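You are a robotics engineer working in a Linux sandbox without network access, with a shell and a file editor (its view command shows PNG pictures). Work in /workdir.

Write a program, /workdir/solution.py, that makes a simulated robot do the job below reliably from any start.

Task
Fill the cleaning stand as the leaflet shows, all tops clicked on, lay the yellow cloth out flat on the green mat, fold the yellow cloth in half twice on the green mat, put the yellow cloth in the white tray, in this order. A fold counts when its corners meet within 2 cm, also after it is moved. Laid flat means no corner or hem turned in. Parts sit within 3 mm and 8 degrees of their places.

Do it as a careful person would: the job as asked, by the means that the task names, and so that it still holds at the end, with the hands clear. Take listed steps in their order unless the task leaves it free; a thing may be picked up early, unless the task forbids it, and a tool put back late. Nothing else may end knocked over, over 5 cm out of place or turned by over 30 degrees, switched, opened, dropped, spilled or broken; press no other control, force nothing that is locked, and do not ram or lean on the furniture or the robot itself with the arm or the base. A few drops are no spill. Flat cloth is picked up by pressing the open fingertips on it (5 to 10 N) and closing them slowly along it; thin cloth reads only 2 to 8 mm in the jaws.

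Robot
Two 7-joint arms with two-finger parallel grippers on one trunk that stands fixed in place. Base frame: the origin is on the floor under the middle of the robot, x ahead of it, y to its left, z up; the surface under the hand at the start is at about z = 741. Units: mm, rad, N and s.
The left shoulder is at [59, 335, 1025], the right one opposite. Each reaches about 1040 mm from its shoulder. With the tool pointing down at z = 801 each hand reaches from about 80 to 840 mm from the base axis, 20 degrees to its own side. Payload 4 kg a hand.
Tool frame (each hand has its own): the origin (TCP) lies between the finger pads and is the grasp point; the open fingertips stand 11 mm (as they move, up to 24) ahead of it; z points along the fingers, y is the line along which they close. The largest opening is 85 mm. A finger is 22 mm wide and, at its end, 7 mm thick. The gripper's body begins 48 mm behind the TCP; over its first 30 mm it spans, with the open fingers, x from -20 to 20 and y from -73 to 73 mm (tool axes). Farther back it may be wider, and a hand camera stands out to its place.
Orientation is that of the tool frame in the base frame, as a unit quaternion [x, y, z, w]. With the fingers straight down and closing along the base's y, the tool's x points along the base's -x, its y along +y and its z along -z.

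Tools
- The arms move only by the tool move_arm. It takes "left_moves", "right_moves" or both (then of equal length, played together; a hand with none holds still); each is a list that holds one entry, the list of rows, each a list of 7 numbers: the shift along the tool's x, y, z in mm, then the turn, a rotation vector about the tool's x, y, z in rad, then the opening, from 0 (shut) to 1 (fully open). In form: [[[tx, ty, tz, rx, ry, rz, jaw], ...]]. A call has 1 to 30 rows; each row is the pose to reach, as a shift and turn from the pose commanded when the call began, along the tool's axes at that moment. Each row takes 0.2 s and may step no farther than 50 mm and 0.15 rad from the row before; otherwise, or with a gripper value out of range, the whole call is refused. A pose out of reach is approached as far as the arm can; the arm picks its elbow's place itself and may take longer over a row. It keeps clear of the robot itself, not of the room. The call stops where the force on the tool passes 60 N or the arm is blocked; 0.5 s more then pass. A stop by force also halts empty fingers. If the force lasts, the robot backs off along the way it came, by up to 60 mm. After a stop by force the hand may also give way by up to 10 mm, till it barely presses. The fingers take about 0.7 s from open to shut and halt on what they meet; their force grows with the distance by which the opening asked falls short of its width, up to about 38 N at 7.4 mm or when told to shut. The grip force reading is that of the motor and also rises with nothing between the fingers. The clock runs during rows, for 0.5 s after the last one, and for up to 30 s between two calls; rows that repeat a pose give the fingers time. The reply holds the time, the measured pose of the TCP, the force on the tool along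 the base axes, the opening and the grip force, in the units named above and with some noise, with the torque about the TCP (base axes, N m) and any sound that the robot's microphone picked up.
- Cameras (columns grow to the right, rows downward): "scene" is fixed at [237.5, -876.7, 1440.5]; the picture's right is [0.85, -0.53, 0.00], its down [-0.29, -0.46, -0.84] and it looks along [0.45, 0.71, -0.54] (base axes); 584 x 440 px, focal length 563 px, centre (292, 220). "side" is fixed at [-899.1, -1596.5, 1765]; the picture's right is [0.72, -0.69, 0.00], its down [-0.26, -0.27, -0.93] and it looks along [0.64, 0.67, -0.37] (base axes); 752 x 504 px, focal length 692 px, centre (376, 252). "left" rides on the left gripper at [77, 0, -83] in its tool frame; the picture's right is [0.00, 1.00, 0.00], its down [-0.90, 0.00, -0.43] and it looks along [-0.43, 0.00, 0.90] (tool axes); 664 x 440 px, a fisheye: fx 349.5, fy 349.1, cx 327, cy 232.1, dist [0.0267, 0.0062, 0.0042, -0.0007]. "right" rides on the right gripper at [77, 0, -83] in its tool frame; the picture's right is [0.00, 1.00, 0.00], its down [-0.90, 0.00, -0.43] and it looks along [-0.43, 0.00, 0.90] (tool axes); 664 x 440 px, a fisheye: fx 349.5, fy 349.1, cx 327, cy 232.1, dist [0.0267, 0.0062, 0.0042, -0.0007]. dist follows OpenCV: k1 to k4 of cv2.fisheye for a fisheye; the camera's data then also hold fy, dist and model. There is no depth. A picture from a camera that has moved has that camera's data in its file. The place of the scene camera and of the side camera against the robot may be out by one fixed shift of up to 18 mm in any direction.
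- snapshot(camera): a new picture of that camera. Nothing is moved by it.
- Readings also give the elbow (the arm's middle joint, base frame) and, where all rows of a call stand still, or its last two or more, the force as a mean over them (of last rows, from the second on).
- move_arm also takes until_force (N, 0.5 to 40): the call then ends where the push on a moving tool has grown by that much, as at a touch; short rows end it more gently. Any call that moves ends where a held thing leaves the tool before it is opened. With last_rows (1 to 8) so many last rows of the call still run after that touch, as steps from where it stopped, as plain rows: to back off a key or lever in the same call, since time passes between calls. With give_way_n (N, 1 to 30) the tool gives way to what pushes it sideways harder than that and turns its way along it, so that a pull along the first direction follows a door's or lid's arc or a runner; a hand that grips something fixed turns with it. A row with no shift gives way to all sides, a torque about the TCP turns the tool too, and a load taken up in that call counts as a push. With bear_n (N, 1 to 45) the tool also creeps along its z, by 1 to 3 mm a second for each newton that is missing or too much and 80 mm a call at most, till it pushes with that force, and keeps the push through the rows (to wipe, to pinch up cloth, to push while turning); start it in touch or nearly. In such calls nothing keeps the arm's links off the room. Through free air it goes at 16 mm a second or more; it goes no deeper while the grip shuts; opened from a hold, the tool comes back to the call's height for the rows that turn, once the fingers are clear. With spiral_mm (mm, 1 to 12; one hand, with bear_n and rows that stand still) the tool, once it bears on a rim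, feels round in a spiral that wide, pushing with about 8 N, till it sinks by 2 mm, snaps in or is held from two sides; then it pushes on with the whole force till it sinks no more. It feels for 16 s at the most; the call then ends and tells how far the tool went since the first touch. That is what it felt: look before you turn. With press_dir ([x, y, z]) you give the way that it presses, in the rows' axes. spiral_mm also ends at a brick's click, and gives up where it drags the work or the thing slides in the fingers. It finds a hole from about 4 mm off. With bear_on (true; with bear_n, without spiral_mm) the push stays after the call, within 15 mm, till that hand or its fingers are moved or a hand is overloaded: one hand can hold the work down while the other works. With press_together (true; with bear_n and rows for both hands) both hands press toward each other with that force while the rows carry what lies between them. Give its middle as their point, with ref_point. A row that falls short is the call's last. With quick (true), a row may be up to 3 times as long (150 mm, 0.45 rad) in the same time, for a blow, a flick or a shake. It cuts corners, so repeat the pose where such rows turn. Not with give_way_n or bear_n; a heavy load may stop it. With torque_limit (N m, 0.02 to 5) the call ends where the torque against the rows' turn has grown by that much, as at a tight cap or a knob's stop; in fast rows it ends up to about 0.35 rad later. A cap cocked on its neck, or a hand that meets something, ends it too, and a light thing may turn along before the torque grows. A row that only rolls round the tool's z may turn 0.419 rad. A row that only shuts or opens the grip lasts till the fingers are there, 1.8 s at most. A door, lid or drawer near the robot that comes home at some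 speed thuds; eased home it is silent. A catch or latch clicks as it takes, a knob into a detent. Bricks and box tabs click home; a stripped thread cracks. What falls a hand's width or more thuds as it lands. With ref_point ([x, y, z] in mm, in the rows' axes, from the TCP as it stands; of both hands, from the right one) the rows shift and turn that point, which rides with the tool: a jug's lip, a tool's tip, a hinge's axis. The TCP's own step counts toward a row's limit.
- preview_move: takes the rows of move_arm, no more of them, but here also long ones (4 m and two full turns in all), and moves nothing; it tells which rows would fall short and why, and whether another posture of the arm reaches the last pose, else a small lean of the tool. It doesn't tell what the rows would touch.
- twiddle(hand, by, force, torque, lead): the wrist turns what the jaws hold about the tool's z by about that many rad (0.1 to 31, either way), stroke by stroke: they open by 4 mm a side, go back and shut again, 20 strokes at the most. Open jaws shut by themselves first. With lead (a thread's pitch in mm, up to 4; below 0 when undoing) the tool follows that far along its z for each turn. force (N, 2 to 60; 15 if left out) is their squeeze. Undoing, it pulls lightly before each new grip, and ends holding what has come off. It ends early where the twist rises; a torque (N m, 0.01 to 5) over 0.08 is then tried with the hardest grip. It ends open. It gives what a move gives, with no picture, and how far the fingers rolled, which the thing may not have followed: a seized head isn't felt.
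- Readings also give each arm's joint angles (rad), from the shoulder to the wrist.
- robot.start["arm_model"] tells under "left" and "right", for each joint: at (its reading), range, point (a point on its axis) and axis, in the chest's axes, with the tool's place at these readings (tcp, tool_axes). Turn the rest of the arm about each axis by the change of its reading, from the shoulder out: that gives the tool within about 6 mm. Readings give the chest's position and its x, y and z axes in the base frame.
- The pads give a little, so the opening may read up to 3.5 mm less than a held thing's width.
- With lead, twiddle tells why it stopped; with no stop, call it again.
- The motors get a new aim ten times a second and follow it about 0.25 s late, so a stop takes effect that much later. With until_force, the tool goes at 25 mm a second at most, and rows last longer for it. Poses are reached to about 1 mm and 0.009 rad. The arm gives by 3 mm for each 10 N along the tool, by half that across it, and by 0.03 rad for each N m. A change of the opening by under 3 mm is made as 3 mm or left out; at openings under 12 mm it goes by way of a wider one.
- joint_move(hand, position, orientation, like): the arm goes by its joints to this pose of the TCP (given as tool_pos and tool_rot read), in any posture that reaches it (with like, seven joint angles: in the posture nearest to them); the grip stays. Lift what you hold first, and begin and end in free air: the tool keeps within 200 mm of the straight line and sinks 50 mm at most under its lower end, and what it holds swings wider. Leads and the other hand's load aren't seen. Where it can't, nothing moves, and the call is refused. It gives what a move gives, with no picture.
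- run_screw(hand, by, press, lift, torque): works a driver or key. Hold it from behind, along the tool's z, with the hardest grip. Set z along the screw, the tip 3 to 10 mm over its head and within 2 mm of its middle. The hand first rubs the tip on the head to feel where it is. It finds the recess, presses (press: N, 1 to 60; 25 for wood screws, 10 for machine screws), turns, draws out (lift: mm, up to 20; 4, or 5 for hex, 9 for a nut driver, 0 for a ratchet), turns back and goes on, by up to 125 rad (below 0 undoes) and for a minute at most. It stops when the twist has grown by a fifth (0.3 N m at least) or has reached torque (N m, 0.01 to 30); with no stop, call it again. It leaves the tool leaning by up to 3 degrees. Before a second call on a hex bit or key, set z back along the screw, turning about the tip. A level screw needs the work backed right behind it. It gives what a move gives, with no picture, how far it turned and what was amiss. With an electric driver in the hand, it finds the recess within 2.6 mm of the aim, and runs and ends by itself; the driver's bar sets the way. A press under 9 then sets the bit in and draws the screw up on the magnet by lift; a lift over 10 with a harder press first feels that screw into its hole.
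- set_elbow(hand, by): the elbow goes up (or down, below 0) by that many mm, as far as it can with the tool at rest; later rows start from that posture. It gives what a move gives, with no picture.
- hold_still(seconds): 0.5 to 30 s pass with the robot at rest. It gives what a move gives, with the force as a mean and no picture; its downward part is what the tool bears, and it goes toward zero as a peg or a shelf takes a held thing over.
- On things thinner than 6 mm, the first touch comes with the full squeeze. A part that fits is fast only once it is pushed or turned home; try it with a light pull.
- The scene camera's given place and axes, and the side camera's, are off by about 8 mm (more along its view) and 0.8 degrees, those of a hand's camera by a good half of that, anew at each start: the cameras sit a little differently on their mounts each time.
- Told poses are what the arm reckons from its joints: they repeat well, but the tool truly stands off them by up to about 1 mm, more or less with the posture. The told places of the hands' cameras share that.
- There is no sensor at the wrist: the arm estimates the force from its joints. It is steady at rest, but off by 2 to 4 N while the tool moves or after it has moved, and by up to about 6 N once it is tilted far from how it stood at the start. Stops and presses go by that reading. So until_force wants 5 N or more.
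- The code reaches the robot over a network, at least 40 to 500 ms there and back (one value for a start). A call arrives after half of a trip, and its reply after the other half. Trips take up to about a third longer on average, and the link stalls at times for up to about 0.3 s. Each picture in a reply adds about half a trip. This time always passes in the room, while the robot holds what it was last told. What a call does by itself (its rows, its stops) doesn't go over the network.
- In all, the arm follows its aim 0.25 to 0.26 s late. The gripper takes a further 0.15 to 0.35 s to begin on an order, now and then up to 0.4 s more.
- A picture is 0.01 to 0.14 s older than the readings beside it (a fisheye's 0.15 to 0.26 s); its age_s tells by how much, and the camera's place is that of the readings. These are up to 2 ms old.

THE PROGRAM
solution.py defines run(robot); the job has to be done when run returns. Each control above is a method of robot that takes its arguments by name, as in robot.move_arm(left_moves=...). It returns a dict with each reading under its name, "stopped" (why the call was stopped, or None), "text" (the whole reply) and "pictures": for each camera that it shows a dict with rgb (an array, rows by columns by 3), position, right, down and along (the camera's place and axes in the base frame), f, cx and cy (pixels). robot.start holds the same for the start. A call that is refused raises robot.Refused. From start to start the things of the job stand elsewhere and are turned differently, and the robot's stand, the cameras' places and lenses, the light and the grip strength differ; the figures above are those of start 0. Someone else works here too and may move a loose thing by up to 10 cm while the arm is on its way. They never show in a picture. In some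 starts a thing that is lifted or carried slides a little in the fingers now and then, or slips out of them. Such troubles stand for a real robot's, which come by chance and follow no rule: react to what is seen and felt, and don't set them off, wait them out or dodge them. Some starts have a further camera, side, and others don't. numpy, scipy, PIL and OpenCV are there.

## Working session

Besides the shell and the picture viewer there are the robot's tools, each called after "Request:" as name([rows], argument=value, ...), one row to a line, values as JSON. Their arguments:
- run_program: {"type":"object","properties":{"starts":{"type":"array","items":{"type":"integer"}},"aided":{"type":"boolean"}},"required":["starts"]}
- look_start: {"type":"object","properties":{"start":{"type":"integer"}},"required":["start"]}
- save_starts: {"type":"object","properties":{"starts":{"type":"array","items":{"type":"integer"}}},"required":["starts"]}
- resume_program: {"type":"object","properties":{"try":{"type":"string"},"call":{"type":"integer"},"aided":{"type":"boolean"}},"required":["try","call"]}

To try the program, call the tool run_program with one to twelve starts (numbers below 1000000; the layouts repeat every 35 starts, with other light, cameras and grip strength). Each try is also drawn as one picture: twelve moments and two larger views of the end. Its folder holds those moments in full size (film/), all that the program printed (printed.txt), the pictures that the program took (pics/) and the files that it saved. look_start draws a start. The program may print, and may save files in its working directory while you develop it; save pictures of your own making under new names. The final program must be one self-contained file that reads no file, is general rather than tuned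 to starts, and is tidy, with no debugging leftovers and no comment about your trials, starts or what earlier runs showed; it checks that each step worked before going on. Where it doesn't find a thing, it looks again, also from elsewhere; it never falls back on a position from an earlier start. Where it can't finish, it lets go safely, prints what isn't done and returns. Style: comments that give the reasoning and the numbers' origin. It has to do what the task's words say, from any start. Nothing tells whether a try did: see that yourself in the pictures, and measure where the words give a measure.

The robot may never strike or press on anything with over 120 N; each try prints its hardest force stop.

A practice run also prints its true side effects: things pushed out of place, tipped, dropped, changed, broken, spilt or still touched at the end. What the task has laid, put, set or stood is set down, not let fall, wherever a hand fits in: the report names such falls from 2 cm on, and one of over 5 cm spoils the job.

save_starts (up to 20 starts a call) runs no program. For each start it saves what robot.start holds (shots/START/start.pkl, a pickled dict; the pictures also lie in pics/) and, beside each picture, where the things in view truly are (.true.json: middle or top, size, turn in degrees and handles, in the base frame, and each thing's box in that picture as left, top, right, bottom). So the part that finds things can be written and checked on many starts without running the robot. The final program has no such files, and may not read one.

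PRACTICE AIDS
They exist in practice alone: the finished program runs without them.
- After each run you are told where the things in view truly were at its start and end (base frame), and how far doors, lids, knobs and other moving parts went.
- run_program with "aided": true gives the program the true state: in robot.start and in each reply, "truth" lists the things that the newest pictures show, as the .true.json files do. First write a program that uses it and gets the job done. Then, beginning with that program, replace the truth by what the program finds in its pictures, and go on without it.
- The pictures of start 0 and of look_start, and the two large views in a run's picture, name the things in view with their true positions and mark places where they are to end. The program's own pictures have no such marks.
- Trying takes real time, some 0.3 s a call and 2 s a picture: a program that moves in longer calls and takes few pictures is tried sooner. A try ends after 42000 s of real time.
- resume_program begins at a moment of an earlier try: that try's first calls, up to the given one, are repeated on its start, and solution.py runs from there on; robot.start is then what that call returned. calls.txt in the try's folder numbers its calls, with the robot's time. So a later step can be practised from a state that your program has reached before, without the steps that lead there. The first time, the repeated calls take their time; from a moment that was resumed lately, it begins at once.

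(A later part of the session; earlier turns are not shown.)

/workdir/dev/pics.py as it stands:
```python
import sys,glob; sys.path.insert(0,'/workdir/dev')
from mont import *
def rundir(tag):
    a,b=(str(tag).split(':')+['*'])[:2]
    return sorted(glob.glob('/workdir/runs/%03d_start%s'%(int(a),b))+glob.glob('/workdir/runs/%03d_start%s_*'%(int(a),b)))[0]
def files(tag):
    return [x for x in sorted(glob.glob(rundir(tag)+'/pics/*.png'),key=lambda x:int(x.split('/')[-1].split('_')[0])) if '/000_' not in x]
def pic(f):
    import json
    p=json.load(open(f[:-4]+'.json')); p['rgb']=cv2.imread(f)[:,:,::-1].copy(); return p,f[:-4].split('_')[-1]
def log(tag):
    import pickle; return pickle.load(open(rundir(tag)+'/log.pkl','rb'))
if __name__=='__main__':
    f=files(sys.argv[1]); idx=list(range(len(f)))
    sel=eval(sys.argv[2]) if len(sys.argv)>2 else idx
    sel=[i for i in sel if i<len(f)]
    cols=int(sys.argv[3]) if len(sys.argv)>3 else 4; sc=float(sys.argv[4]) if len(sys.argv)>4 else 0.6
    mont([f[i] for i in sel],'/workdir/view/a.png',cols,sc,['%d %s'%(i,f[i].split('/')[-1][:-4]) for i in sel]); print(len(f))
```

```bash
cd /workdir; cat dev/src/75_clothhands.py
```

```text
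# ---------------------------------------------------------------- handling cloth

SIDES = {"left": 1, "right": -1}
AHEAD, LEFT = heading(0), heading(np.pi / 2)
SIDEWAYS = 1.35  # the pitch of a hand that reaches for hanging cloth
THINNEST = 0.5  # each layer between the pads reads a good 1 mm
PINCH = 50.0  # the fingers gather this much cloth; less gives no fold that they can hold


def park(rig, hand):
    rig.jaws[hand] = FULL_OPENING
    rig.swing_to(hand, [300, 300, 1030] if hand == "left" else [400, -450, 1030], tool_rot(0))


class ClothHands:
    """Pinches, carries and lays cloth. Places are those of the shut fingertips, and
    they and all yaws are in the mat's axes."""

    def __init__(self, rig, mat):
        self.rig, self.mat = rig, mat
        self.holding = set()

    def pose(self, tips, rot):
        """The tool's pose with the fingertips' lowest edge at the height of `tips`."""
        return self.mat.to_base(tips) - tip_ahead(0) * rot[:, 2] + UP * (10 * abs(rot[2, 0]) + 7 * abs(rot[2, 1])), rot

    def tips(self, hand):
        pos, rot = self.rig.pose(hand)
        return (pos - self.pose(np.zeros(3), rot)[0]) @ self.mat.rot

    def yaw(self, hand):
        return yaw_and_lean(self.rig.rot(hand))[0] - self.mat.yaw

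    def reaching(self, hand, tips, rot):
        """That pose, with the fingers tipped away from the shoulder as far as the reach demands."""
        arm = self.rig.arms[hand]
        axis = np.cross(heading(arm.outward(self.mat.to_base(tips))), UP)
        for lean in np.arange(0, 1.2, 0.02):
            pose = self.pose(tips, turn(axis * lean) @ rot)
            if arm.spare_reach(*pose) > 10 + min(tips[2] / 10, 20):
                break
        return pose

    def pinch_pose(self, hand, middle, yaws, least_pitch=0.0):
        """A pose with both fingertips on the cloth, at the first of these yaws that will do.
        For more reach the hand may only tip about the line along which it closes."""
        for tip, yaw in itertools.product((0, -0.1, 0.1, -0.2, 0.2, -0.3, 0.3, -0.45, 0.45), yaws):
            pos, rot = self.pose(middle, pitched(self.mat.yaw + yaw, least_pitch + tip))
            if all(self.rig.can_work_at(hand, pos + height * UP, rot) for height in (0, 70)):
                return pos, rot
        raise Trouble("the cloth is out of reach")

    def see(self, hand, place, whole=True):
        """Look down on the cloth; it is looked for all along the bench if it is not at `place`."""
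        elsewhere = [(-30, -60, 0), (-60, -370, 0), (-60, 200, 0), (120, -250, 0)]
        for attempt in range(8):
            view = self.rig.look_at(hand, self.mat.to_base(place), 400 + 8 * attempt, pitched(self.mat.yaw, 0.3), 0.3)
            try:
                patch = Patch(view, self.mat)
            except Trouble:
                place = elsewhere[attempt % 4]
                continue
            print('patch', patch.whole, '%.2f' % (patch.area / CLOTH ** 2), 'box', np.round(patch.box()[2:]), patch.side_lengths().round(), np.array([c.flaw for c in patch.four_corners()]).round(1)); CLOTH_(self.mat, snap=False) #DEV
            if patch.whole or not whole:
                return patch
            place = patch.middle
        raise Trouble("the yellow cloth is not in view")

    def approach(self, patch, poses, seen_within=70):
        """Bring open hands over their poses, and see that the cloth has not been moved meanwhile."""
        rig = self.rig
        for hand, (pos, rot) in poses.items():
            rig.jaws[hand] = PINCH
            rig.swing_to(hand, pos + 170 * UP + 40 * rot[:, 0], rot)
        rig.travel({hand: [(pos + 70 * UP, rot)] for hand, (pos, rot) in poses.items()})
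        if not all(patch.still_there(rig.look(hand), at_height(self.tips(hand), 0), seen_within) for hand in poses):
            raise Trouble("the cloth is no longer where it was")

    def pinch(self, patch, poses, seen_within=70):
        """Press the open fingertips on the cloth and close them slowly along it."""
        rig = self.rig
        self.approach(patch, poses, seen_within)
        for hand, (pos, rot) in poses.items():
            rig.feel(hand, pos - 12 * UP, rot, stride=5)
            print('felt', hand, self.tips(hand), 'pitch %.2f' % rot[2, 0]) #DEV
        rig.fingers(poses, [PINCH, PINCH, *np.linspace(PINCH, 0, 15), 0, 0, 0], bear_n=7)
        print('pinched', *[(hand, rig.opening(hand), self.tips(hand)[2].round(1)) for hand in poses]); [rig.look(hand) for hand in poses] #DEV
        self.holding |= set(poses)
        self.check_hold()

    def shut_on(self, hand):
        """Close the fingers without pressing on anything; tells whether they caught cloth."""
        jaw = self.rig.jaws[hand]
        self.rig.fingers([hand], [*np.linspace(jaw, 0, 8), 0, 0, 0])
        print('shut', hand, self.tips(hand), self.rig.opening(hand)); self.rig.look(hand) #DEV
        if self.rig.opening(hand) > THINNEST:
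            self.holding.add(hand)
        else:
            self.rig.fingers([hand], [jaw])
        return hand in self.holding

    def take_lowest_corner(self):
        """The left hand takes what hangs lowest from the right one: that can only be a corner.
        It comes from the side with its camera underneath, which looks level at a pitch of 1.1."""
        rig, top, widths = self.rig, self.tips("right"), {}
        rig.jaws["left"] = FULL_OPENING
        rig.swing_to("left", self.mat.to_base(at_height(top, 230) + 190 * LEFT), pitched(self.mat.yaw + np.pi / 2, -1.1))
        # The corner has to hang edge on, or the fingers would only push it away.
        for yaw in (-1.6, -0.9, -0.2, 0.5):
            self.carry({"right": [(top, yaw, 0)] * 3})
            widths[yaw] = np.ptp(hanging_tip([rig.look("left")], self.mat, top, depth=0)[:, 0])
            if widths[yaw] < 42:
                break
        self.carry({"right": [(top, min(widths, key=widths.get), 0)]})
        height, views = hanging_tip([rig.look("left")], self.mat, top, depth=0)[:, 2].min(), []
        for x, y in ((-110, 150), (90, 150), (0, 130)):
            rig.go("left", self.mat.to_base(at_height(top, height + 50) + [x, y, 0]), within=10)
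            views.append(rig.look("left"))
        tip = hanging_tip(views, self.mat, top)
        grip = at_height(tip.mean(axis=0), max(tip[:, 2].min() + 26, 105))  # the camera stays off the bench
        print('lowest', widths, height, grip); CLOTH_(self.mat, 'hanging', False) #DEV
        rot = pitched(self.mat.yaw + np.pi / 2, -SIDEWAYS)
        pos = self.mat.to_base(grip) - 5 * rot[:, 2]
        rig.jaws["left"] = 70
        rig.travel({"left": [(pos + 90 * self.mat.rot @ LEFT, rot), (pos, rot)]}, stride=15)
        if not self.shut_on("left"):
            rig.go("left", pos + 140 * self.mat.rot @ LEFT, within=10)
        return "left" in self.holding

    def check_hold(self):
        if any(self.rig.opening(hand) < THINNEST for hand in self.holding):
            raise Trouble("the cloth is not in the fingers")

    def carry(self, paths, stride=30):
        """Move the hands together, each through its list of (tips, yaw, pitch)."""
        self.rig.travel({hand: [self.reaching(hand, tips, pitched(self.mat.yaw + yaw, pitch)) for tips, yaw, pitch in path]
                         for hand, path in paths.items()}, within=8, stride=stride)
        self.check_hold()

    def grips(self):
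        """The middle between the hands that hold, half their distance, and the yaw that they face."""
        left, right = (self.tips(hand if hand in self.holding else min(self.holding)) for hand in HANDS)
        return (left + right) / 2, norm(left - right) / 2, bearing(across(right - left))

    def carry_abreast(self, path, half, pitch=0.0, stride=30):
        """Both hands, back to back and 2 * half apart, take their middle through a list of (place, yaw)."""
        self.carry({hand: [(place + side * half * across(heading(yaw)), yaw + side * np.pi / 2, pitch) for place, yaw in path]
                    for hand, side in SIDES.items()}, stride)

    def release(self, hands, opening=45):
        self.holding -= set(hands)
        self.rig.fingers(hands, [15, opening, opening])
        self.lift(hands)

    def lift(self, hands):
        tips, rots = {hand: self.tips(hand) for hand in hands}, {hand: self.rig.rot(hand) for hand in hands}
        self.rig.travel({hand: [self.reaching(hand, at_height(tips[hand], max(z, tips[hand][2])), rots[hand]) for z in (50, 170)]
                         for hand in hands}, within=15, stride=30)

    def unpinch(self):
        """Undo the pinches at the near edge: pressing lightly, pull the cloth taut, then open
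        while moving on, so that the outer fingers push the gathered cloth out flat."""
        moves = [(0, 0)] * 4 + [(run, 0) for run in np.linspace(4, 24, 6)]
        moves += [(24 + 0.7 * jaw, jaw) for jaw in np.linspace(8, PINCH + 8, 13)]
        self.holding = set()
        self.rig.send({hand: [(run * (self.mat.rot @ (0.08 * side * LEFT - AHEAD)) @ self.rig.rot(hand), np.zeros(3), jaw)
                              for run, jaw in moves + moves[-1:] * 2] for hand, side in SIDES.items()}, bear_n=6)
        print('unpinch', *[(self.tips(h).round(), self.rig.force(h)) for h in HANDS], self.rig.state['stopped']); [self.rig.look(hand) for hand in HANDS] #DEV
        self.lift(HANDS)

    def drop_fold(self, hands, way):
        """Let go of a fold that stands between the fingers; the inner finger tips it over toward `way`."""
        self.holding = set()
        self.rig.send({hand: [((run * self.mat.rot @ way + rise * UP) @ self.rig.rot(hand), np.zeros(3), jaw) for run, rise, jaw
                              in ((2, 0, 20), (6, 0, 40), (14, 0, 60), (24, 0, 60), (34, 2, 60), (48, 8, 60), (60, 22, 60))]
                       for hand in hands})
        self.lift(hands)

    def let_go(self):
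        """After a mishap: set the cloth down if a hand still has it, and get both hands clear."""
        rig = self.rig
        keepers = [hand for hand in HANDS if rig.jaws[hand] == 0 and rig.opening(hand) > THINNEST
                   and self.tips(hand)[2] > 70][-1:]
        self.holding = set()
        for hand in sorted(HANDS, key=keepers.count):
            if hand in keepers:
                spot = np.array([-90, 60 * SIDES[hand] - 60, 0])
                self.carry({hand: [(at_height(spot, z), SIDES[hand], 0) for z in (max(self.tips(hand)[2], 200), 50)]})
            self.release([hand])
            park(rig, hand)


def laying_path(end, way, hang, drag):
    """Places through which cloth that hangs that far down is laid out behind the hands.
    The start is shallow, so that the hem is dragged out by `drag` mm rather than tucked under."""
    start = at_height(end - way * (hang - end[2] + drag), hang + 15)
    return [start + 40 * UP, start, start + way * (drag + 50) - 60 * UP, end]
```

```bash
cd /workdir; cat dev/src/80_folder.py dev/src/90_main.py dev/e8.py
```

```text
# ---------------------------------------------------------------- spreading and folding

MARGIN = 14.0  # from the middle of a finger to the cloth's edge beside it: half its width and 3 mm


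class Folder:
    """Spreads, folds and puts away the cloth. Places are in the mat's axes."""

    def __init__(self, rig, mat):
        self.rig, self.mat, self.hands = rig, mat, ClothHands(rig, mat)
        self.place = np.array([-80.0, -370.0, 0.0])  # where to look first

    def look(self):
        park(self.rig, "left")
        patch = self.hands.see("right", self.place)
        self.place = patch.middle
        return patch

    def lay_abreast(self, end, way, hang, drag, half=None, pitch=0.0):
        """Lift the cloth with both hands until it hangs free, and lay it out toward `way`."""
        middle, apart, yaw = self.hands.grips()
        half, last_yaw = half or apart, wrap(2 * bearing(way)) / 2
        self.hands.carry({hand: [(at_height(self.hands.tips(hand), max(90, middle[2])), self.hands.yaw(hand), pitch)] for hand in HANDS})
        top, *rest = laying_path(end, way, hang, drag)
        self.hands.carry_abreast(list(zip(np.linspace(at_height(middle, top[2]), top, 5), np.linspace(yaw, last_yaw, 5))), half, pitch)
        print('abreast', half, *[self.rig.force(h) for h in HANDS]); CLOTH_(self.mat, 'hang') #DEV
        self.hands.carry_abreast([(place, last_yaw) for place in rest], half, pitch, stride=25)
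        self.place = at_height(end - way * hang / 2, 0)

    def pluck(self, patch):
        """Take hold of a heap near its rim. A pinch pressed through several layers leaves a
        pucker that does not fall out, so the fingers first try for a pleat that stands up."""
        hands, poses = self.hands, []
        for angle in (2.0, 0.8, -0.4, 3.2, -1.6):
            rim = patch.outline[np.argmax(patch.outline @ heading(angle))]
            inward = patch.inward(rim)
            yaws = sorted(wrap(bearing(inward) + np.array([0, np.pi])), key=lambda yaw: abs(yaw + 0.3))
            poses.append(hands.pinch_pose("right", rim + 30 * inward, yaws))
        for pos, rot in poses[:3]:
            hands.approach(patch, {"right": (pos, rot)}, 0)
            self.rig.go("right", pos + 12 * UP, rot, stride=12)
            self.rig.look("right") #DEV
            if hands.shut_on("right"):
                return
            hands.lift(["right"])
        hands.pinch(patch, {"right": poses[0]}, 0)

    def shake_out(self, patch):
        """From a heap: get a corner, find the next one along its edge, and lay the cloth out by both."""
        hands = self.hands
        self.pluck(patch)
        hands.carry({"right": [(at_height(hands.tips("right"), 70), hands.yaw("right"), 0),
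                               (at_height(patch.middle, 300), hands.yaw("right"), 0),
                               (at_height(self.mat.to_local([530, -130, 0]), 480), -np.pi / 2, 0)]})
        if not any(hands.take_lowest_corner() for _ in range(3)):
            raise Trouble("the fingers miss the hanging corner")
        # The hands swing round the middle of the taut line between them until it is level.
        middle, half, _ = hands.grips()
        angles = np.linspace(0.3, np.pi / 2, 5)
        hands.carry({hand: [(middle + side * (half - 8) * (np.sin(angle) * LEFT - np.cos(angle) * UP), yaw,
                             -SIDEWAYS * np.cos(angle) * (hand == "left"))
                            for angle, yaw in zip(angles, np.linspace(hands.yaw(hand), side * np.pi / 2, 5))]
                     for hand, side in SIDES.items()})
        self.lay_abreast(np.array([30, -40, 45]), AHEAD, 235, 100, half - 3)
        hands.release(["right"])
        held = hands.tips("left")
        patch = hands.see("right", self.place - 60 * LEFT, whole=False)
        corner = patch.farthest(-AHEAD)
        print('next', corner.point, corner.flaw, corner.lengths, norm(corner.point - held)) #DEV
        inward, along = corner.edges
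        if corner.flaw > 1.2 or along @ unit(at_height(held, 0) - corner.point) < 0.95:
            raise Trouble("no second corner has come to light")
        grip = corner.point + MARGIN * along + (8 + PINCH / 2) * inward
        hands.pinch(patch, {"right": hands.pinch_pose("right", grip, bearing(-along) + np.array([0, 0.3, 0.6, 0.9]))})
        self.lay_abreast(np.array([55, -15, 45]), AHEAD, 255, 75, CLOTH / 2 - 22)
        hands.release(HANDS)

    def pinch_abreast(self, patch, left, right, pitch=0.0):
        yaw = bearing(left - right)
        self.hands.pinch(patch, {"right": self.hands.pinch_pose("right", right, [yaw - np.pi], pitch),
                                 "left": self.hands.pinch_pose("left", left, [yaw], pitch)}, seen_within=190)

    def lay_flat(self, patch, left, right):
        """Take the near edge by its corners, and lay the cloth on the mat from the far side."""
        along = unit(right.point - left.point)
        inside = (8 + PINCH / 2) * across(along)
        self.pinch_abreast(patch, left.point + MARGIN * along + inside, right.point - MARGIN * along + inside)
        end = np.array([-100, -10, 16])
        self.lay_abreast(end, -AHEAD, 255, 70)
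        self.hands.carry_abreast([(end + [9, 0, -13], 0)], self.hands.grips()[1], stride=5)
        [self.rig.look(hand) for hand in HANDS] #DEV
        self.hands.unpinch()

    def turn_over(self, patch):
        """Bring the far edge of a nearly flat cloth to the near side."""
        middle, way, length, width = patch.box()
        line = middle + (length / 2 - 70) * way
        left, right = (line - side * (width / 2 - MARGIN - 6) * across(way) for side in SIDES.values())
        self.pinch_abreast(patch, left, right)
        self.lay_abreast(np.array([10, -15, 45]), AHEAD, 210, 90)
        self.hands.release(HANDS)

    def spread(self):
        for _ in range(6):
            patch = self.look()
            corners, sides = patch.four_corners(), patch.side_lengths()
            flaws = [corner.flaw for corner in corners]
            if max(flaws) < 1 and sides.min() > 0.96 * CLOTH and patch.area > 0.95 * CLOTH ** 2:
                return patch
            print('=====', self.rig.state['time_s']) #DEV
            if max(flaws[:2]) < 1 and 0.93 * CLOTH < sides[0] < 1.05 * CLOTH:
                self.lay_flat(patch, *corners[:2])
            elif patch.area > 0.72 * CLOTH ** 2:
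                self.turn_over(patch)
            else:
                self.shake_out(patch)
        raise Trouble("the cloth does not come to lie flat")

    def fold_once(self, patch):
        """Lifted by its middle line, the cloth hangs in two equal halves, and is laid down so."""
        near_left, near_right, far_right, far_left = (corner.point for corner in patch.four_corners())
        left, right = (near_left + far_left) / 2, (near_right + far_right) / 2
        along = unit(right - left)
        self.pinch_abreast(patch, left + MARGIN * along, right - MARGIN * along)
        self.lay_abreast(np.array([-110, -10, 8]), -AHEAD, (CLOTH - PINCH) / 2, 70)
        [self.rig.look(hand) for hand in HANDS] #DEV
        self.hands.drop_fold(HANDS, -AHEAD)
        return self.look()

    def fold_again(self, patch):
        hands = self.hands
        middle, way, _, _ = patch.box()
        hands.pinch(patch, {"right": hands.pinch_pose("right", patch.middle, [bearing(-way)])}, seen_within=190)
        top, *rest = laying_path(np.array([-70, -90, 8]), -LEFT, (CLOTH - PINCH) / 2, 70)
        hands.carry({"right": [(at_height(middle, top[2]), hands.yaw("right"), 0), (top, 0, 0)]})
        CLOTH_(self.mat, 'hang') #DEV
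        hands.carry({"right": [(place, 0, 0) for place in rest]}, stride=20)
        self.rig.look("right") #DEV
        hands.drop_fold(["right"], -LEFT)
        return self.look()

    def find_tray(self):
        views = [self.rig.look_at("right", self.mat.to_base([200, -320, 0]), 380, pitched(self.mat.yaw + yaw, 0.75), 0.36)
                 for yaw in (-0.5, 0.3)]
        return search_tray(views, self.mat)


# ---------------------------------------------------------------- the whole job

def find_mat(rig):
    """Find the mat, and calibrate both hand cameras on it from several sides."""
    bench_z = 741.0  # as given; the fit finds the true height
    park(rig, "right")
    mat = rough_mat([rig.look_at("left", np.array([600, 0, bench_z]), 420, pitched(-0.6, 0.3))], bench_z)
    views = []
    for hand, side in (("left", 1), ("right", -1)):
        for distance, yaw, lean in ((370, -2.2, 0.2), (290, -1.2, 0.35), (390, 0, 0.1), (250, 0, 0.4), (330, 1.2, 0.1)):
            target = mat.centre + [-40, 50 * side, 0]
            out = rig.arms[hand].outward(target)
            views.append(rig.look_at(hand, target, distance, tool_rot(out + side * yaw, lean * heading(out))))
            mat = rough_mat(views, bench_z) if len(views) > 2 else mat
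        park(rig, hand)
    mat, rig.mounts = calibrate(views, mat)
    rig.wall_y = min(mat.to_base([x, WALL, 0])[1] for x in (-450, -150))
    # The left hand does the fine work: close views of one edge pin its camera down at that range.
    edge = mat.to_base([-mat.half, 0, 0])
    for yaw in (2.0, 0.0, -2.0):
        rig.swing_to("left", edge + 170 * UP, tool_rot(rig.arms["left"].outward(edge) + yaw))
        rig.go("left", edge + 65 * UP)
        views.append(rig.look("left"))
        rig.go("left", edge + 170 * UP, within=10)
    mat, rig.mounts = calibrate(views, mat)
    print('mat', mat.centre, np.degrees(mat.yaw), mat.half * 2, *[m * [1, 1, 1, 57, 57, 57, 100] for m in rig.mounts.values()], np.median(abs(calibrate.fit.fun))); SAVE(mat, rig.mounts) #DEV
    return mat


def main(robot):
    rig=Rig(robot); mat=find_mat(rig); F=Folder(rig,mat); F.find_tray()
    for k in range(2):
        try:
            P=F.spread(); print('FLAT',rig.state['time_s'])
            P=F.fold_once(P); print('FOLD1'); P=F.fold_again(P); print('FOLD2'); return
        except Trouble as t:
            print('TROUBLE',t); F.hands.let_go()
```

```bash
cd /workdir; cat dev/src/00_head.py dev/src/05_gripper.py dev/src/20_arm.py
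```

```text
"""Fill the cleaning stand, then spread, fold and put away the yellow cloth."""
import itertools

import cv2
import numpy as np
from scipy import ndimage
from scipy.optimize import least_squares
from scipy.spatial.transform import Rotation

HANDS = ("left", "right")
UP = np.array([0.0, 0.0, 1.0])
FULL_OPENING = 85.0


class Trouble(Exception):
    """A step did not go as planned; whoever catches this looks again and retries."""


# ---------------------------------------------------------------- geometry

def norm(v):
    return float(np.linalg.norm(v))


def unit(v):
    v = np.asarray(v, float)
    return v / np.maximum(np.linalg.norm(v, axis=-1, keepdims=True), 1e-9)


def wrap(angle):
    return (angle + np.pi) % (2 * np.pi) - np.pi


def heading(angle):
    return np.array([np.cos(angle), np.sin(angle), 0.0])


def bearing(v):
    return float(np.arctan2(v[1], v[0]))


def at_height(p, z):
    return np.array([p[0], p[1], z], float)


def turn(rotvec):
    return cv2.Rodrigues(np.asarray(rotvec, float))[0]


def rotvec_of(rot):
    return Rotation.from_matrix(rot).as_rotvec()


def swing(a, b):
    """Rotation vector of the shortest turn that takes unit vector a to b."""
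    axis = np.cross(a, b)
    return unit(axis) * np.arctan2(norm(axis), np.dot(a, b))


def tool_rot(yaw, lean=(0.0, 0.0, 0.0)):
    """Fingers down with the camera's side toward `yaw`, then tipped so that the
    fingers point toward the level vector `lean` by its length in rad."""
    x = heading(yaw)
    return turn(np.cross(lean, UP)) @ np.column_stack([x, np.cross(x, UP), -UP])


def pitched(yaw, pitch):
    """The tool tipped about the line along which it closes; above 0 the camera rises."""
    return tool_rot(yaw, pitch * heading(yaw))


def yaw_and_lean(rot):
    """The inverse of tool_rot."""
    tip = swing(-UP, rot[:, 2])
    return bearing(turn(-tip) @ rot[:, 0]), np.cross(UP, tip)



# ---------------------------------------------------------------- the gripper's shape

HAND_CAMERA = np.array([77.0, 0.0, -83.0])


def tip_ahead(opening):
    """How far the fingertips stand ahead of the TCP. The fingers swing on 57 mm links,
    which gives the stated 24 mm when nearly shut and 11 mm when wide open."""
    return 24 - 57.15 + np.sqrt(57.15 ** 2 - (opening / 2 - 5.8) ** 2)


def finger_boxes(opening):
    """Boxes (lowest and highest corner, tool axes) round both pads, knuckles and links."""
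    half, tip = opening / 2, tip_ahead(opening)
    one = np.array([[[-11, half, tip - 40], [11, half + 12, tip]],
                    [[-14, half, tip - 62], [14, half + 31, tip - 37]],
                    [[-20, 10, -100], [20, 62 + 0.3 * half, tip - 55]]])
    return np.vstack([one, np.sort(one * [1, -1, 1], axis=1)])


# The rest of the hand, measured with the other hand's camera: its body and wrist, the box
# on its back, the camera, and the module above the camera.
HAND_BOXES = np.array([[[-40, -40, -200], [40, 40, -95]], [[-48, -48, -330], [48, 48, -200]],
                       [[-55, -22, -120], [-30, 22, -84]], [[20, -17, -114], [98, 17, -82]],
                       [[30, -48, -168], [80, 48, -140]], [[-20, -35, -100], [20, 35, -48]]], float)


def box_corners(boxes):
    return np.array([list(itertools.product(*box.T)) for box in boxes])


def gap_to_boxes(points, boxes):
    """The least distance from any of the points to any of the boxes; below 0 inside."""
    beyond = np.maximum(boxes[:, 0] - points[:, None], points[:, None] - boxes[:, 1])
    gaps = np.linalg.norm(np.maximum(beyond, 0), axis=2) + np.minimum(beyond.max(axis=2), 0)
    return float(gaps.min(initial=np.inf))

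# ---------------------------------------------------------------- arms

class Arm:
    """Kinematics of one arm, from robot.start["arm_model"]."""

    def __init__(self, start, hand):
        model = start["arm_model"][hand]
        origin, axes = np.array(start["chest position"]), np.array(start["chest axes"])
        self.zero = np.array(model["at"])
        self.limits = np.array(model["range"])
        self.points = origin + np.array(model["point"]) @ axes
        self.axes = unit(np.array(model["axis"]) @ axes)
        self.tcp = origin + np.array(model["tcp"]) @ axes
        self.tool = Rotation.from_matrix((np.array(model["tool_axes"]) @ axes).T).as_matrix()
        self.shoulder, elbow, wrist = self.points[[1, 3, 5]]
        self.span = norm(elbow - self.shoulder) + norm(wrist - elbow)
        self.hand_length = norm(self.tcp - wrist)

    def forward(self, joints):
        """TCP, tool axes, and a point on and the direction of every joint's axis."""
        rot, shift, points, axes = np.eye(3), np.zeros(3), [], []
        for point, axis, angle in zip(self.points, self.axes, joints - self.zero):
            points.append(rot @ point + shift)
            axes.append(rot @ axis)
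            step = turn(axis * angle)
            shift, rot = shift + rot @ (point - step @ point), rot @ step
        return rot @ self.tcp + shift, rot @ self.tool, np.array(points), np.array(axes)

    def follow(self, joints, pos, rot, elbow_y=None, rounds=3):
        """Joint angles at a nearby pose, by least joint motion as the robot picks them;
        with elbow_y, the one posture that has the elbow at that y."""
        for _ in range(rounds):
            tcp, tool, points, axes = self.forward(joints)
            jacobian = np.vstack([np.cross(axes, tcp - points).T / 1000, axes.T])
            error = np.r_[(pos - tcp) / 1000, cv2.Rodrigues(rot @ tool.T)[0].ravel()]
            if elbow_y is not None:
                sway = np.cross(axes, points[3] - points)[:, 1] * (np.arange(7) < 3) / 1000
                jacobian = np.vstack([jacobian, sway])
                error = np.r_[error, np.clip(elbow_y - points[3, 1], -20, 20) / 1000]
            damped = jacobian @ jacobian.T + 1e-5 * np.eye(len(error))
            step = jacobian.T @ np.linalg.solve(damped, error)
            joints = joints + step * min(1.0, 0.5 / max(np.abs(step).max(), 1e-9))
        return joints

    def posture(self, pos, rot, elbow_y):
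        """Joint angles for any pose, elbow up: followed from a plain posture with the fingers down."""
        joints = np.array([0.0, 0.6, 0.0, 1.3, 0.0, 1.24, 0.0])
        plain = self.forward(joints)[:2]
        for share in np.linspace(0, 1, 20):
            joints = self.follow(joints, *self.between(plain, (pos, rot), share), elbow_y)
        return joints

    def give(self, joints, force):
        """How far a force on the TCP bends the arm. These joint stiffnesses (N mm per rad)
        match the stated 3 mm for 10 N, and show that it bends outward as well as up."""
        tcp, _, points, axes = self.forward(joints)
        levers = np.cross(axes, tcp - points)
        return levers.T @ (levers @ force / np.repeat([1.8e6, 5e5], [4, 3]))

    def wrist(self, pos, rot):
        return pos - self.hand_length * rot[:, 2]

    def spare_reach(self, pos, rot):
        """How much farther from the shoulder the wrist could be."""
        return self.span - norm(self.wrist(pos, rot) - self.shoulder)

    def within_reach(self, pos, rot):
        """The position, drawn in toward the shoulder at the same height if it is too far."""
        pos = np.array(pos, float)
        for _ in range(4):
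            pos += heading(self.outward(self.wrist(pos, rot))) * min(self.spare_reach(pos, rot) - 20, 0)
        return pos

    def outward(self, pos):
        return bearing(pos - self.shoulder)

    def between(self, start, end, share):
        """The pose that share of the way from one pose to another. The wrist's stop lies
        where the camera faces the shoulder, so the yaw always goes round the other way."""
        numbers = []
        for pos, rot in (start, end):
            yaw, lean = yaw_and_lean(rot)
            numbers.append(np.r_[pos, self.outward(pos) + wrap(yaw - self.outward(pos)), lean])
        mixed = numbers[0] + share * (numbers[1] - numbers[0])
        return mixed[:3], tool_rot(mixed[3], mixed[4:])


class Rig:
    """The robot, moved by poses in the base frame."""

    def __init__(self, robot):
        self.robot = robot
        self.state = robot.start
        self.arms = {hand: Arm(robot.start, hand) for hand in HANDS}
        self.jaws = {hand: FULL_OPENING for hand in HANDS}
        self.mounts = {hand: np.zeros(7) for hand in HANDS}
        self.clicks = 0
        self.wall_y = 400.0  # beside the left elbow; on the safe side until the mat is found

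    def pos(self, hand):
        return np.array(self.state[hand + "_tool_pos"], float)

    def rot(self, hand):
        return Rotation.from_quat(self.state[hand + "_tool_rot"]).as_matrix()

    def pose(self, hand):
        return self.pos(hand), self.rot(hand)

    def joints(self, hand):
        return np.array(self.state[hand + "_joint angles"], float)

    def opening(self, hand):
        return self.state[hand + "_opening"]

    def force(self, hand):
        return np.array(self.state[hand + "_contact_force"], float)

    def look(self, hand):
        picture = self.robot.snapshot(camera=hand)["pictures"][hand]
        return View(picture, hand, self.pose(hand), self.opening(hand), self.mounts[hand])

    def steps(self, routes, stride):
        """Cut routes (hand: list of poses, played together) into rows of at most
        `stride` mm and 0.13 rad, which leaves room under the limit of 0.15 rad."""
        rows = {hand: [] for hand in routes}
        here = {hand: self.pose(hand) for hand in routes}
        for leg in zip(*routes.values()):
            count = 1
            for hand, goal in zip(routes, leg):
                probe = [self.arms[hand].between(here[hand], goal, s)[1] for s in np.linspace(0, 1, 5)]
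                angle = 4 * max(norm(rotvec_of(a.T @ b)) for a, b in zip(probe, probe[1:]))
                count = max(count, int(np.ceil(max(norm(goal[0] - here[hand][0]) / stride, angle / 0.13))))
            for hand, goal in zip(routes, leg):
                rows[hand] += [self.arms[hand].between(here[hand], goal, (k + 1) / count) for k in range(count)]
                here[hand] = goal
        return rows

    def send(self, rows, **options):
        """One move_arm call; rows are (shift, turn, opening in mm) in the tool's axes."""
        moves = {hand + "_moves": [[[*map(float, shift), *map(float, spin), float(np.clip(jaw / FULL_OPENING, 0, 1))]
                                    for shift, spin, jaw in own]] for hand, own in rows.items()}
        try:
            self.state = self.robot.move_arm(**moves, **options)
        except self.robot.Refused as refusal:
            raise Trouble(f"a move was refused: {refusal}") from None
        for hand, own in rows.items():
            self.jaws[hand] = own[-1][2]
        self.clicks += any(word in str(self.state.get("heard")) for word in ("snap", "click"))
        return self.state["stopped"]

    def play(self, routes, stride=45.0, jaw=None, **options):
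        """Run routes; returns why the robot stopped early, or None. Two resting rows end
        them, because pictures lag the readings and the arm takes that long to settle."""
        poses = {hand: own + own[-1:] * 2 for hand, own in self.steps(routes, stride).items()}
        if not self.spares_wall(poses.get("left", [])):
            raise Trouble("the left elbow would come too near the wall")
        while any(poses.values()):
            rows = {}
            for hand, own in poses.items():
                pos, rot = self.pose(hand)
                opening = self.jaws[hand] if jaw is None else jaw
                rows[hand] = [((p - pos) @ rot, rotvec_of(rot.T @ r), opening) for p, r in own[:30]]
            # A rotation vector flips over at half a turn, so a call ends before that.
            count = min(next((k for k, row in enumerate(own) if norm(row[1]) > 2.9), len(own))
                        for own in rows.values())
            stopped = self.send({hand: own[:max(count, 1)] for hand, own in rows.items()}, **options)
            if stopped:
                return stopped
            poses = {hand: own[max(count, 1):] for hand, own in poses.items()}
        return None

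    def travel(self, routes, within=3.0, **options):
        """Run routes through free air, and make sure that the hands arrive."""
        for _ in range(3):
            if stopped := self.play(routes, **options):
                raise Trouble(stopped)
            routes = {hand: own[-1:] for hand, own in routes.items()}
            miss = max(norm(self.pos(hand) - own[0][0]) for hand, own in routes.items())
            if miss < within:
                return
        if miss > max(within, 3):
            raise Trouble(f"a hand stays {miss:.0f} mm short of its aim")

    def go(self, hand, pos, rot=None, **options):
        self.travel({hand: [(np.asarray(pos, float), self.rot(hand) if rot is None else rot)]}, **options)

    def feel(self, hand, pos, rot=None, force=6.0, stride=4.0):
        """Move slowly until the push has grown by `force`; tells whether it did."""
        goal = (np.asarray(pos, float), self.rot(hand) if rot is None else rot)
        return bool(self.play({hand: [goal]}, stride, until_force=force))

    def fingers(self, hands, openings, **options):
        """Stand still and step the fingers through openings (mm), one a row."""
        still = np.zeros(3)
        return self.send({hand: [(still, still, jaw) for jaw in openings] for hand in hands}, **options)

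    def press(self, hand, force, floor):
        """Push down harder and harder, till there is a click, that force is reached or the
        TCP has sunk to the height `floor`; then ease off. The arm is a spring, so the aim
        goes on against the way that it bends or has strayed, which keeps the push straight."""
        clicks, start, jaw = self.clicks, self.pos(hand), self.jaws[hand]
        sunk = still = np.zeros(3)
        for _ in range(14):
            missing = force - self.force(hand)[2]
            if self.clicks > clicks or missing < 2 or self.pos(hand)[2] < floor:
                break
            bend = self.arms[hand].give(self.joints(hand), min(2 * missing, 16) * UP)
            step = -(bend + at_height(self.pos(hand) - start, 0)) @ self.rot(hand)
            stopped = self.send({hand: [(step * share, still, jaw) for share in (0.5, 1, 1, 1)]})
            sunk = still if stopped else sunk + step  # a stop takes the aim back by itself
            print('press', self.pos(hand) - UP * floor, self.force(hand), self.state.get('heard'), self.opening(hand), (stopped or '')[:70]) #DEV
            if stopped:
                break
        self.send({hand: [(-sunk * share, still, jaw) for share in (0.25, 0.5, 0.75, 1, 1)]})

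    def sound_posture(self, hand, pos, rot):
        """Joint angles with the elbow between shoulder and wrist, and well off the wall."""
        arm = self.arms[hand]
        midway = (arm.shoulder[1] + arm.wrist(pos, rot)[1]) / 2
        return arm.posture(pos, rot, np.clip(self.wall_y - 250, midway - 130, midway - 20))

    def can_work_at(self, hand, pos, rot):
        """Whether a pose is in reach, off the joints' stops, and with the wrist not so
        straight that small moves would swing the arm about."""
        arm = self.arms[hand]
        if arm.spare_reach(pos, rot) < 10 or abs(wrap(yaw_and_lean(rot)[0] - arm.outward(pos))) > 2.6:
            return False
        joints = self.sound_posture(hand, pos, rot)
        inside = (joints > arm.limits[:, 0] + 0.2) & (joints < arm.limits[:, 1] - [0.2, 0.2, 0.2, 0.15, 0.5, 0.08, 0.2])
        return inside.all() and joints[5] > 0.35 and norm(arm.forward(joints)[0] - pos) < 2

    def swing_to(self, hand, pos, rot, halvings=2):
        """Go by the joints, high in the air, into a sound posture; rows let the elbow drift.
        Where the robot finds no way, it goes in shorter stages."""
        like = self.sound_posture(hand, self.arms[hand].within_reach(pos, rot), rot)
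        pos, rot = self.arms[hand].forward(like)[:2]
        try:
            self.state = self.robot.joint_move(hand=hand, position=pos.tolist(), like=like.tolist(),
                                               orientation=Rotation.from_matrix(rot).as_quat().tolist())
        except self.robot.Refused:
            if halvings == 0:
                return self.go(hand, pos, rot, within=10)
            self.swing_to(hand, *self.arms[hand].between(self.pose(hand), (pos, rot), 0.5), halvings - 1)
            return self.swing_to(hand, pos, rot, halvings - 1)
        if self.state["stopped"]:
            raise Trouble(self.state["stopped"])
        self.fingers([hand], [self.jaws[hand]])  # time to settle

    def look_at(self, hand, target, distance, rot, slant=0.2):
        """A picture with the target that far away, in the part clear of the fingers;
        a slant of 0.48 would put it in the middle."""
        self.jaws[hand] = FULL_OPENING
        self.swing_to(hand, target - rot @ (distance * unit([-slant, 0, 1]) + HAND_CAMERA), rot)
        return self.look(hand)

    def spares_wall(self, poses, margin=0.0):
        """Whether the left elbow would stay off the wall through these rows."""
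        arm, joints = self.arms["left"], self.joints("left")
        limit = max(self.wall_y - 95 - margin, arm.forward(joints)[2][3, 1] + 5)  # the elbow's shell is 65 mm thick
        for pos, rot in poses:
            joints = arm.follow(joints, pos, rot)
            if arm.forward(joints)[2][3, 1] > limit:
                return False
        return True
```

```bash
cd /workdir; cat dev/logwrap.py dev/res.sh dev/build.sh dev/mp.py dev/t_patch.py dev/d.sh
```

```text
# ---- dev logging wrapper
import pickle as _pk, time as _tm, traceback as _tb
class _Log:
    def __init__(s,robot):
        s._r=robot; s.start=robot.start; s.Refused=robot.Refused; s.log=[('start',{},s._strip(robot.start))]; s.truth={}; s._tr(robot.start)
    def _tr(s,r):
        t=r.get('truth')
        if t:
            for x in (t['things'] if isinstance(t,dict) else t): s.truth[x['name']]=x
    def _strip(s,r):
        r=dict(r); r['pictures']={c:{k:v for k,v in p.items() if k!='rgb'} for c,p in (r.get('pictures') or {}).items()}; return r
    def __getattr__(s,n):
        f=getattr(s._r,n)
        def call(**kw):
            t=_tm.time()
            try: r=f(**kw)
            except s.Refused as e:
                s.log.append((n,kw,{'refused':str(e)})); raise
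            q=s._strip(r); q['real']=_tm.time()-t; s.log.append((n,kw,q)); s._tr(r); return r
        return call
_print=print
_L=[None]
def print(*a):
    with open('debug.txt','a') as f: _print('[%d|p%d]'%(len(_L[0].log)-1,sum(x[0]=='snapshot' for x in _L[0].log)) if _L[0] else '',*a,file=f)
    _last[:]=a
_last=[]
np.set_printoptions(precision=2,suppress=True,linewidth=200)
def run(robot):
    L=_Log(robot); _L[0]=L; t=_tm.time()
    try: main(L)
    except Exception: print(_tb.format_exc()); _print(_tb.format_exc()[-120:]); _last[:]=[]
    finally:
        _pk.dump(L.log,open('log.pkl','wb')); _print('real %.0f s;'%(_tm.time()-t),' '.join(map(str,_last))[:200])
_N=dict(zip([SPRAY,BULB,GLUE,TUBE,BRUSH,SPRAY_CAP,NOZZLE,DROPPER_CAP,SWAB_CAP],['screen spray bottle','dust blower bulb','glue remover bottle','swab tube','lens brush','spray cap','blower nozzle','dropper cap','swab cap']))
def TRUE(shape):
    t=_L[0].truth.get(_N[shape]); return t and (t['centre'],t['tilt'])
def ERR(p):
    t=_L[0].truth.get(_N[p.shape] if isinstance(p,Part) else 'cleaning stand')
    if not t: return ''
    if isinstance(p,Part): return 'ERR %s tilt %.0f/%d'%(np.round(p.middle-t['centre'],1),np.degrees(np.arccos(np.clip(p.axis[2],-1,1))),t['tilt'])
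    return 'ERR %s yaw %.1f'%(np.round(p.top-UP*15-t['centre'],1),np.degrees(wrap(p.yaw-np.radians(t['yaw']))))
def SAVE(mat,mo):
    _pk.dump((np.r_[mat.centre,mat.yaw,2*mat.half],mo),open('cal.pkl','wb')); print('true mat',_L[0].truth.get('green mat'))
def BAD(p):
    t=_L[0].truth.get(_N[p.shape])
    if not t: return False
    ax=UP if t['tilt']<45 else heading(np.radians(t['yaw'])) if t['tilt']<135 else -UP
    return norm(p.middle-t['centre'])>4.5 or p.axis@ax<0.9
def CLOTH_(mat,label='',snap=True):
    if snap: _L[0].snapshot(camera='scene')
    t=_L[0].truth.get('yellow cloth')
    if not t: return None
    c=mat.to_local(np.array(t['own_corners'])); print('CLOTH',label,np.round(c).astype(int).tolist(),t.get('lies_open'),'t',[x[2]['time_s'] for x in _L[0].log if 'time_s' in x[2]][-1]); return c
#!/bin/bash
# res.sh RUN:START exp.py : build with that run's calibration embedded
cd /workdir; python3 - "$1" > dev/_res.py <<'P'
import sys,pickle; sys.path.insert(0,'dev')
from pics import *
t=sys.argv[1]; s=log(t)[0][2]; m,mo=pickle.load(open(rundir(t)+'/cal.pkl','rb'))
print('''
def setup(robot):
    robot.start=dict(robot.start); robot.start['arm_model']=%r; robot.log[0][2]['arm_model']=robot.start['arm_model']
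    rig=Rig(robot); mat=Mat(*%r); rig.mounts={h:np.array(v) for h,v in %r.items()}
    rig.wall_y = min(mat.to_base([x, WALL, 0])[1] for x in (-450, -150)); SAVE(mat,rig.mounts)
    for h in HANDS: rig.jaws[h]=0 if rig.opening(h)<12 else rig.opening(h)
    return rig,mat
'''%(s['arm_model'],m.tolist(),{h:v.tolist() for h,v in mo.items()}))
P
dev/build.sh dev/_res.py "${@:2}"
#!/bin/bash
# usage: build.sh [experiment.py]  (no arg: final)
cd /workdir
if [ -z "$1" ]; then cat dev/src/*.py | grep -v '#DEV' > solution.py
else cat dev/src/*.py | sed 's/^def run(robot)/def final_run(robot)/' > solution.py; cat dev/logwrap.py "$@" >> solution.py; fi
cat dev/src/*.py > dev/sol.py
python3 -m py_compile solution.py
import sys; sys.path.insert(0,'/workdir/dev')
from pics import *
# mp.py cols scale RUN:START,i,j,k ...
F=[];N=[]
for a in sys.argv[3:]:
    t,*ix=a.split(','); f=files(t)
    for i in map(int,ix):
        if i<len(f): F.append(f[i]); N.append('%s %d'%(t,i%len(f)))
mont(F,'/workdir/view/a.png',int(sys.argv[1]),float(sys.argv[2]),N)
from t_cal import *
T=[]
for a in sys.argv[1:]:
    tag,*ix=a.split(','); R=load(tag)
    for i in ix:
        V=[R.view(int(k)) for k in i.split('+')]; t=time.time(); P=Patch(V[0],R.mat)
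        print(tag,i,P.area,[(c.point[:2].round().astype(int).tolist(),round(float(c.flaw),1),c.lengths) for c in P.corners if c.flaw<2],len(P.open_edges()),P.whole,np.round(P.box()[2:]),'%.1f'%P.shortfall(),'%.1fs'%(time.time()-t))
        g=np.mgrid[200:-200:-1,200:-200:-1].transpose(1,2,0); g=np.dstack([g,0*g[...,0]])+P.middle
        im=sample(V[0].rgb,V[0].project(R.mat.to_base(g))); px=lambda p:tuple(int(round(v)) for v in (200-(p-P.middle)[[1,0]]))
        for p in P.outline[::4]: cv2.circle(im,px(p),0,(0,0,255),-1)
        for c in P.corners:
            if c.flaw<2: cv2.circle(im,px(c.point),5,(255,0,0) if c.flaw<1 else (0,0,0),1)
        cv2.putText(im,tag+' '+i,(2,14),0,0.5,(255,255,255),1); T.append(im)
n=min(4,len(T))
while len(T)%n: T.append(T[0]*0)
cv2.imwrite('/workdir/view/a.png',np.vstack([np.hstack(T[k:k+n]) for k in range(0,len(T),n)])[:,:,::-1])
#!/bin/bash
for d in /workdir/runs/$(printf %03d $1)_start${2:-*}; do echo "## ${d##*_start}"; grep -v "^ \|true mat\|Traceback\|\] mat " $d/debug.txt | grep "${3:-.}" | sed 's/array//g; s/np.float64//g; s/  */ /g; s/\.\([],]\)/\1/g' | cut -c1-${4:-170}; done
```

```bash
cd /workdir; python3 dev/mp.py 3 0.8 22:0,74,75,76,77,78 22:4,73,74,75,77
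```

```text
(no output)
```

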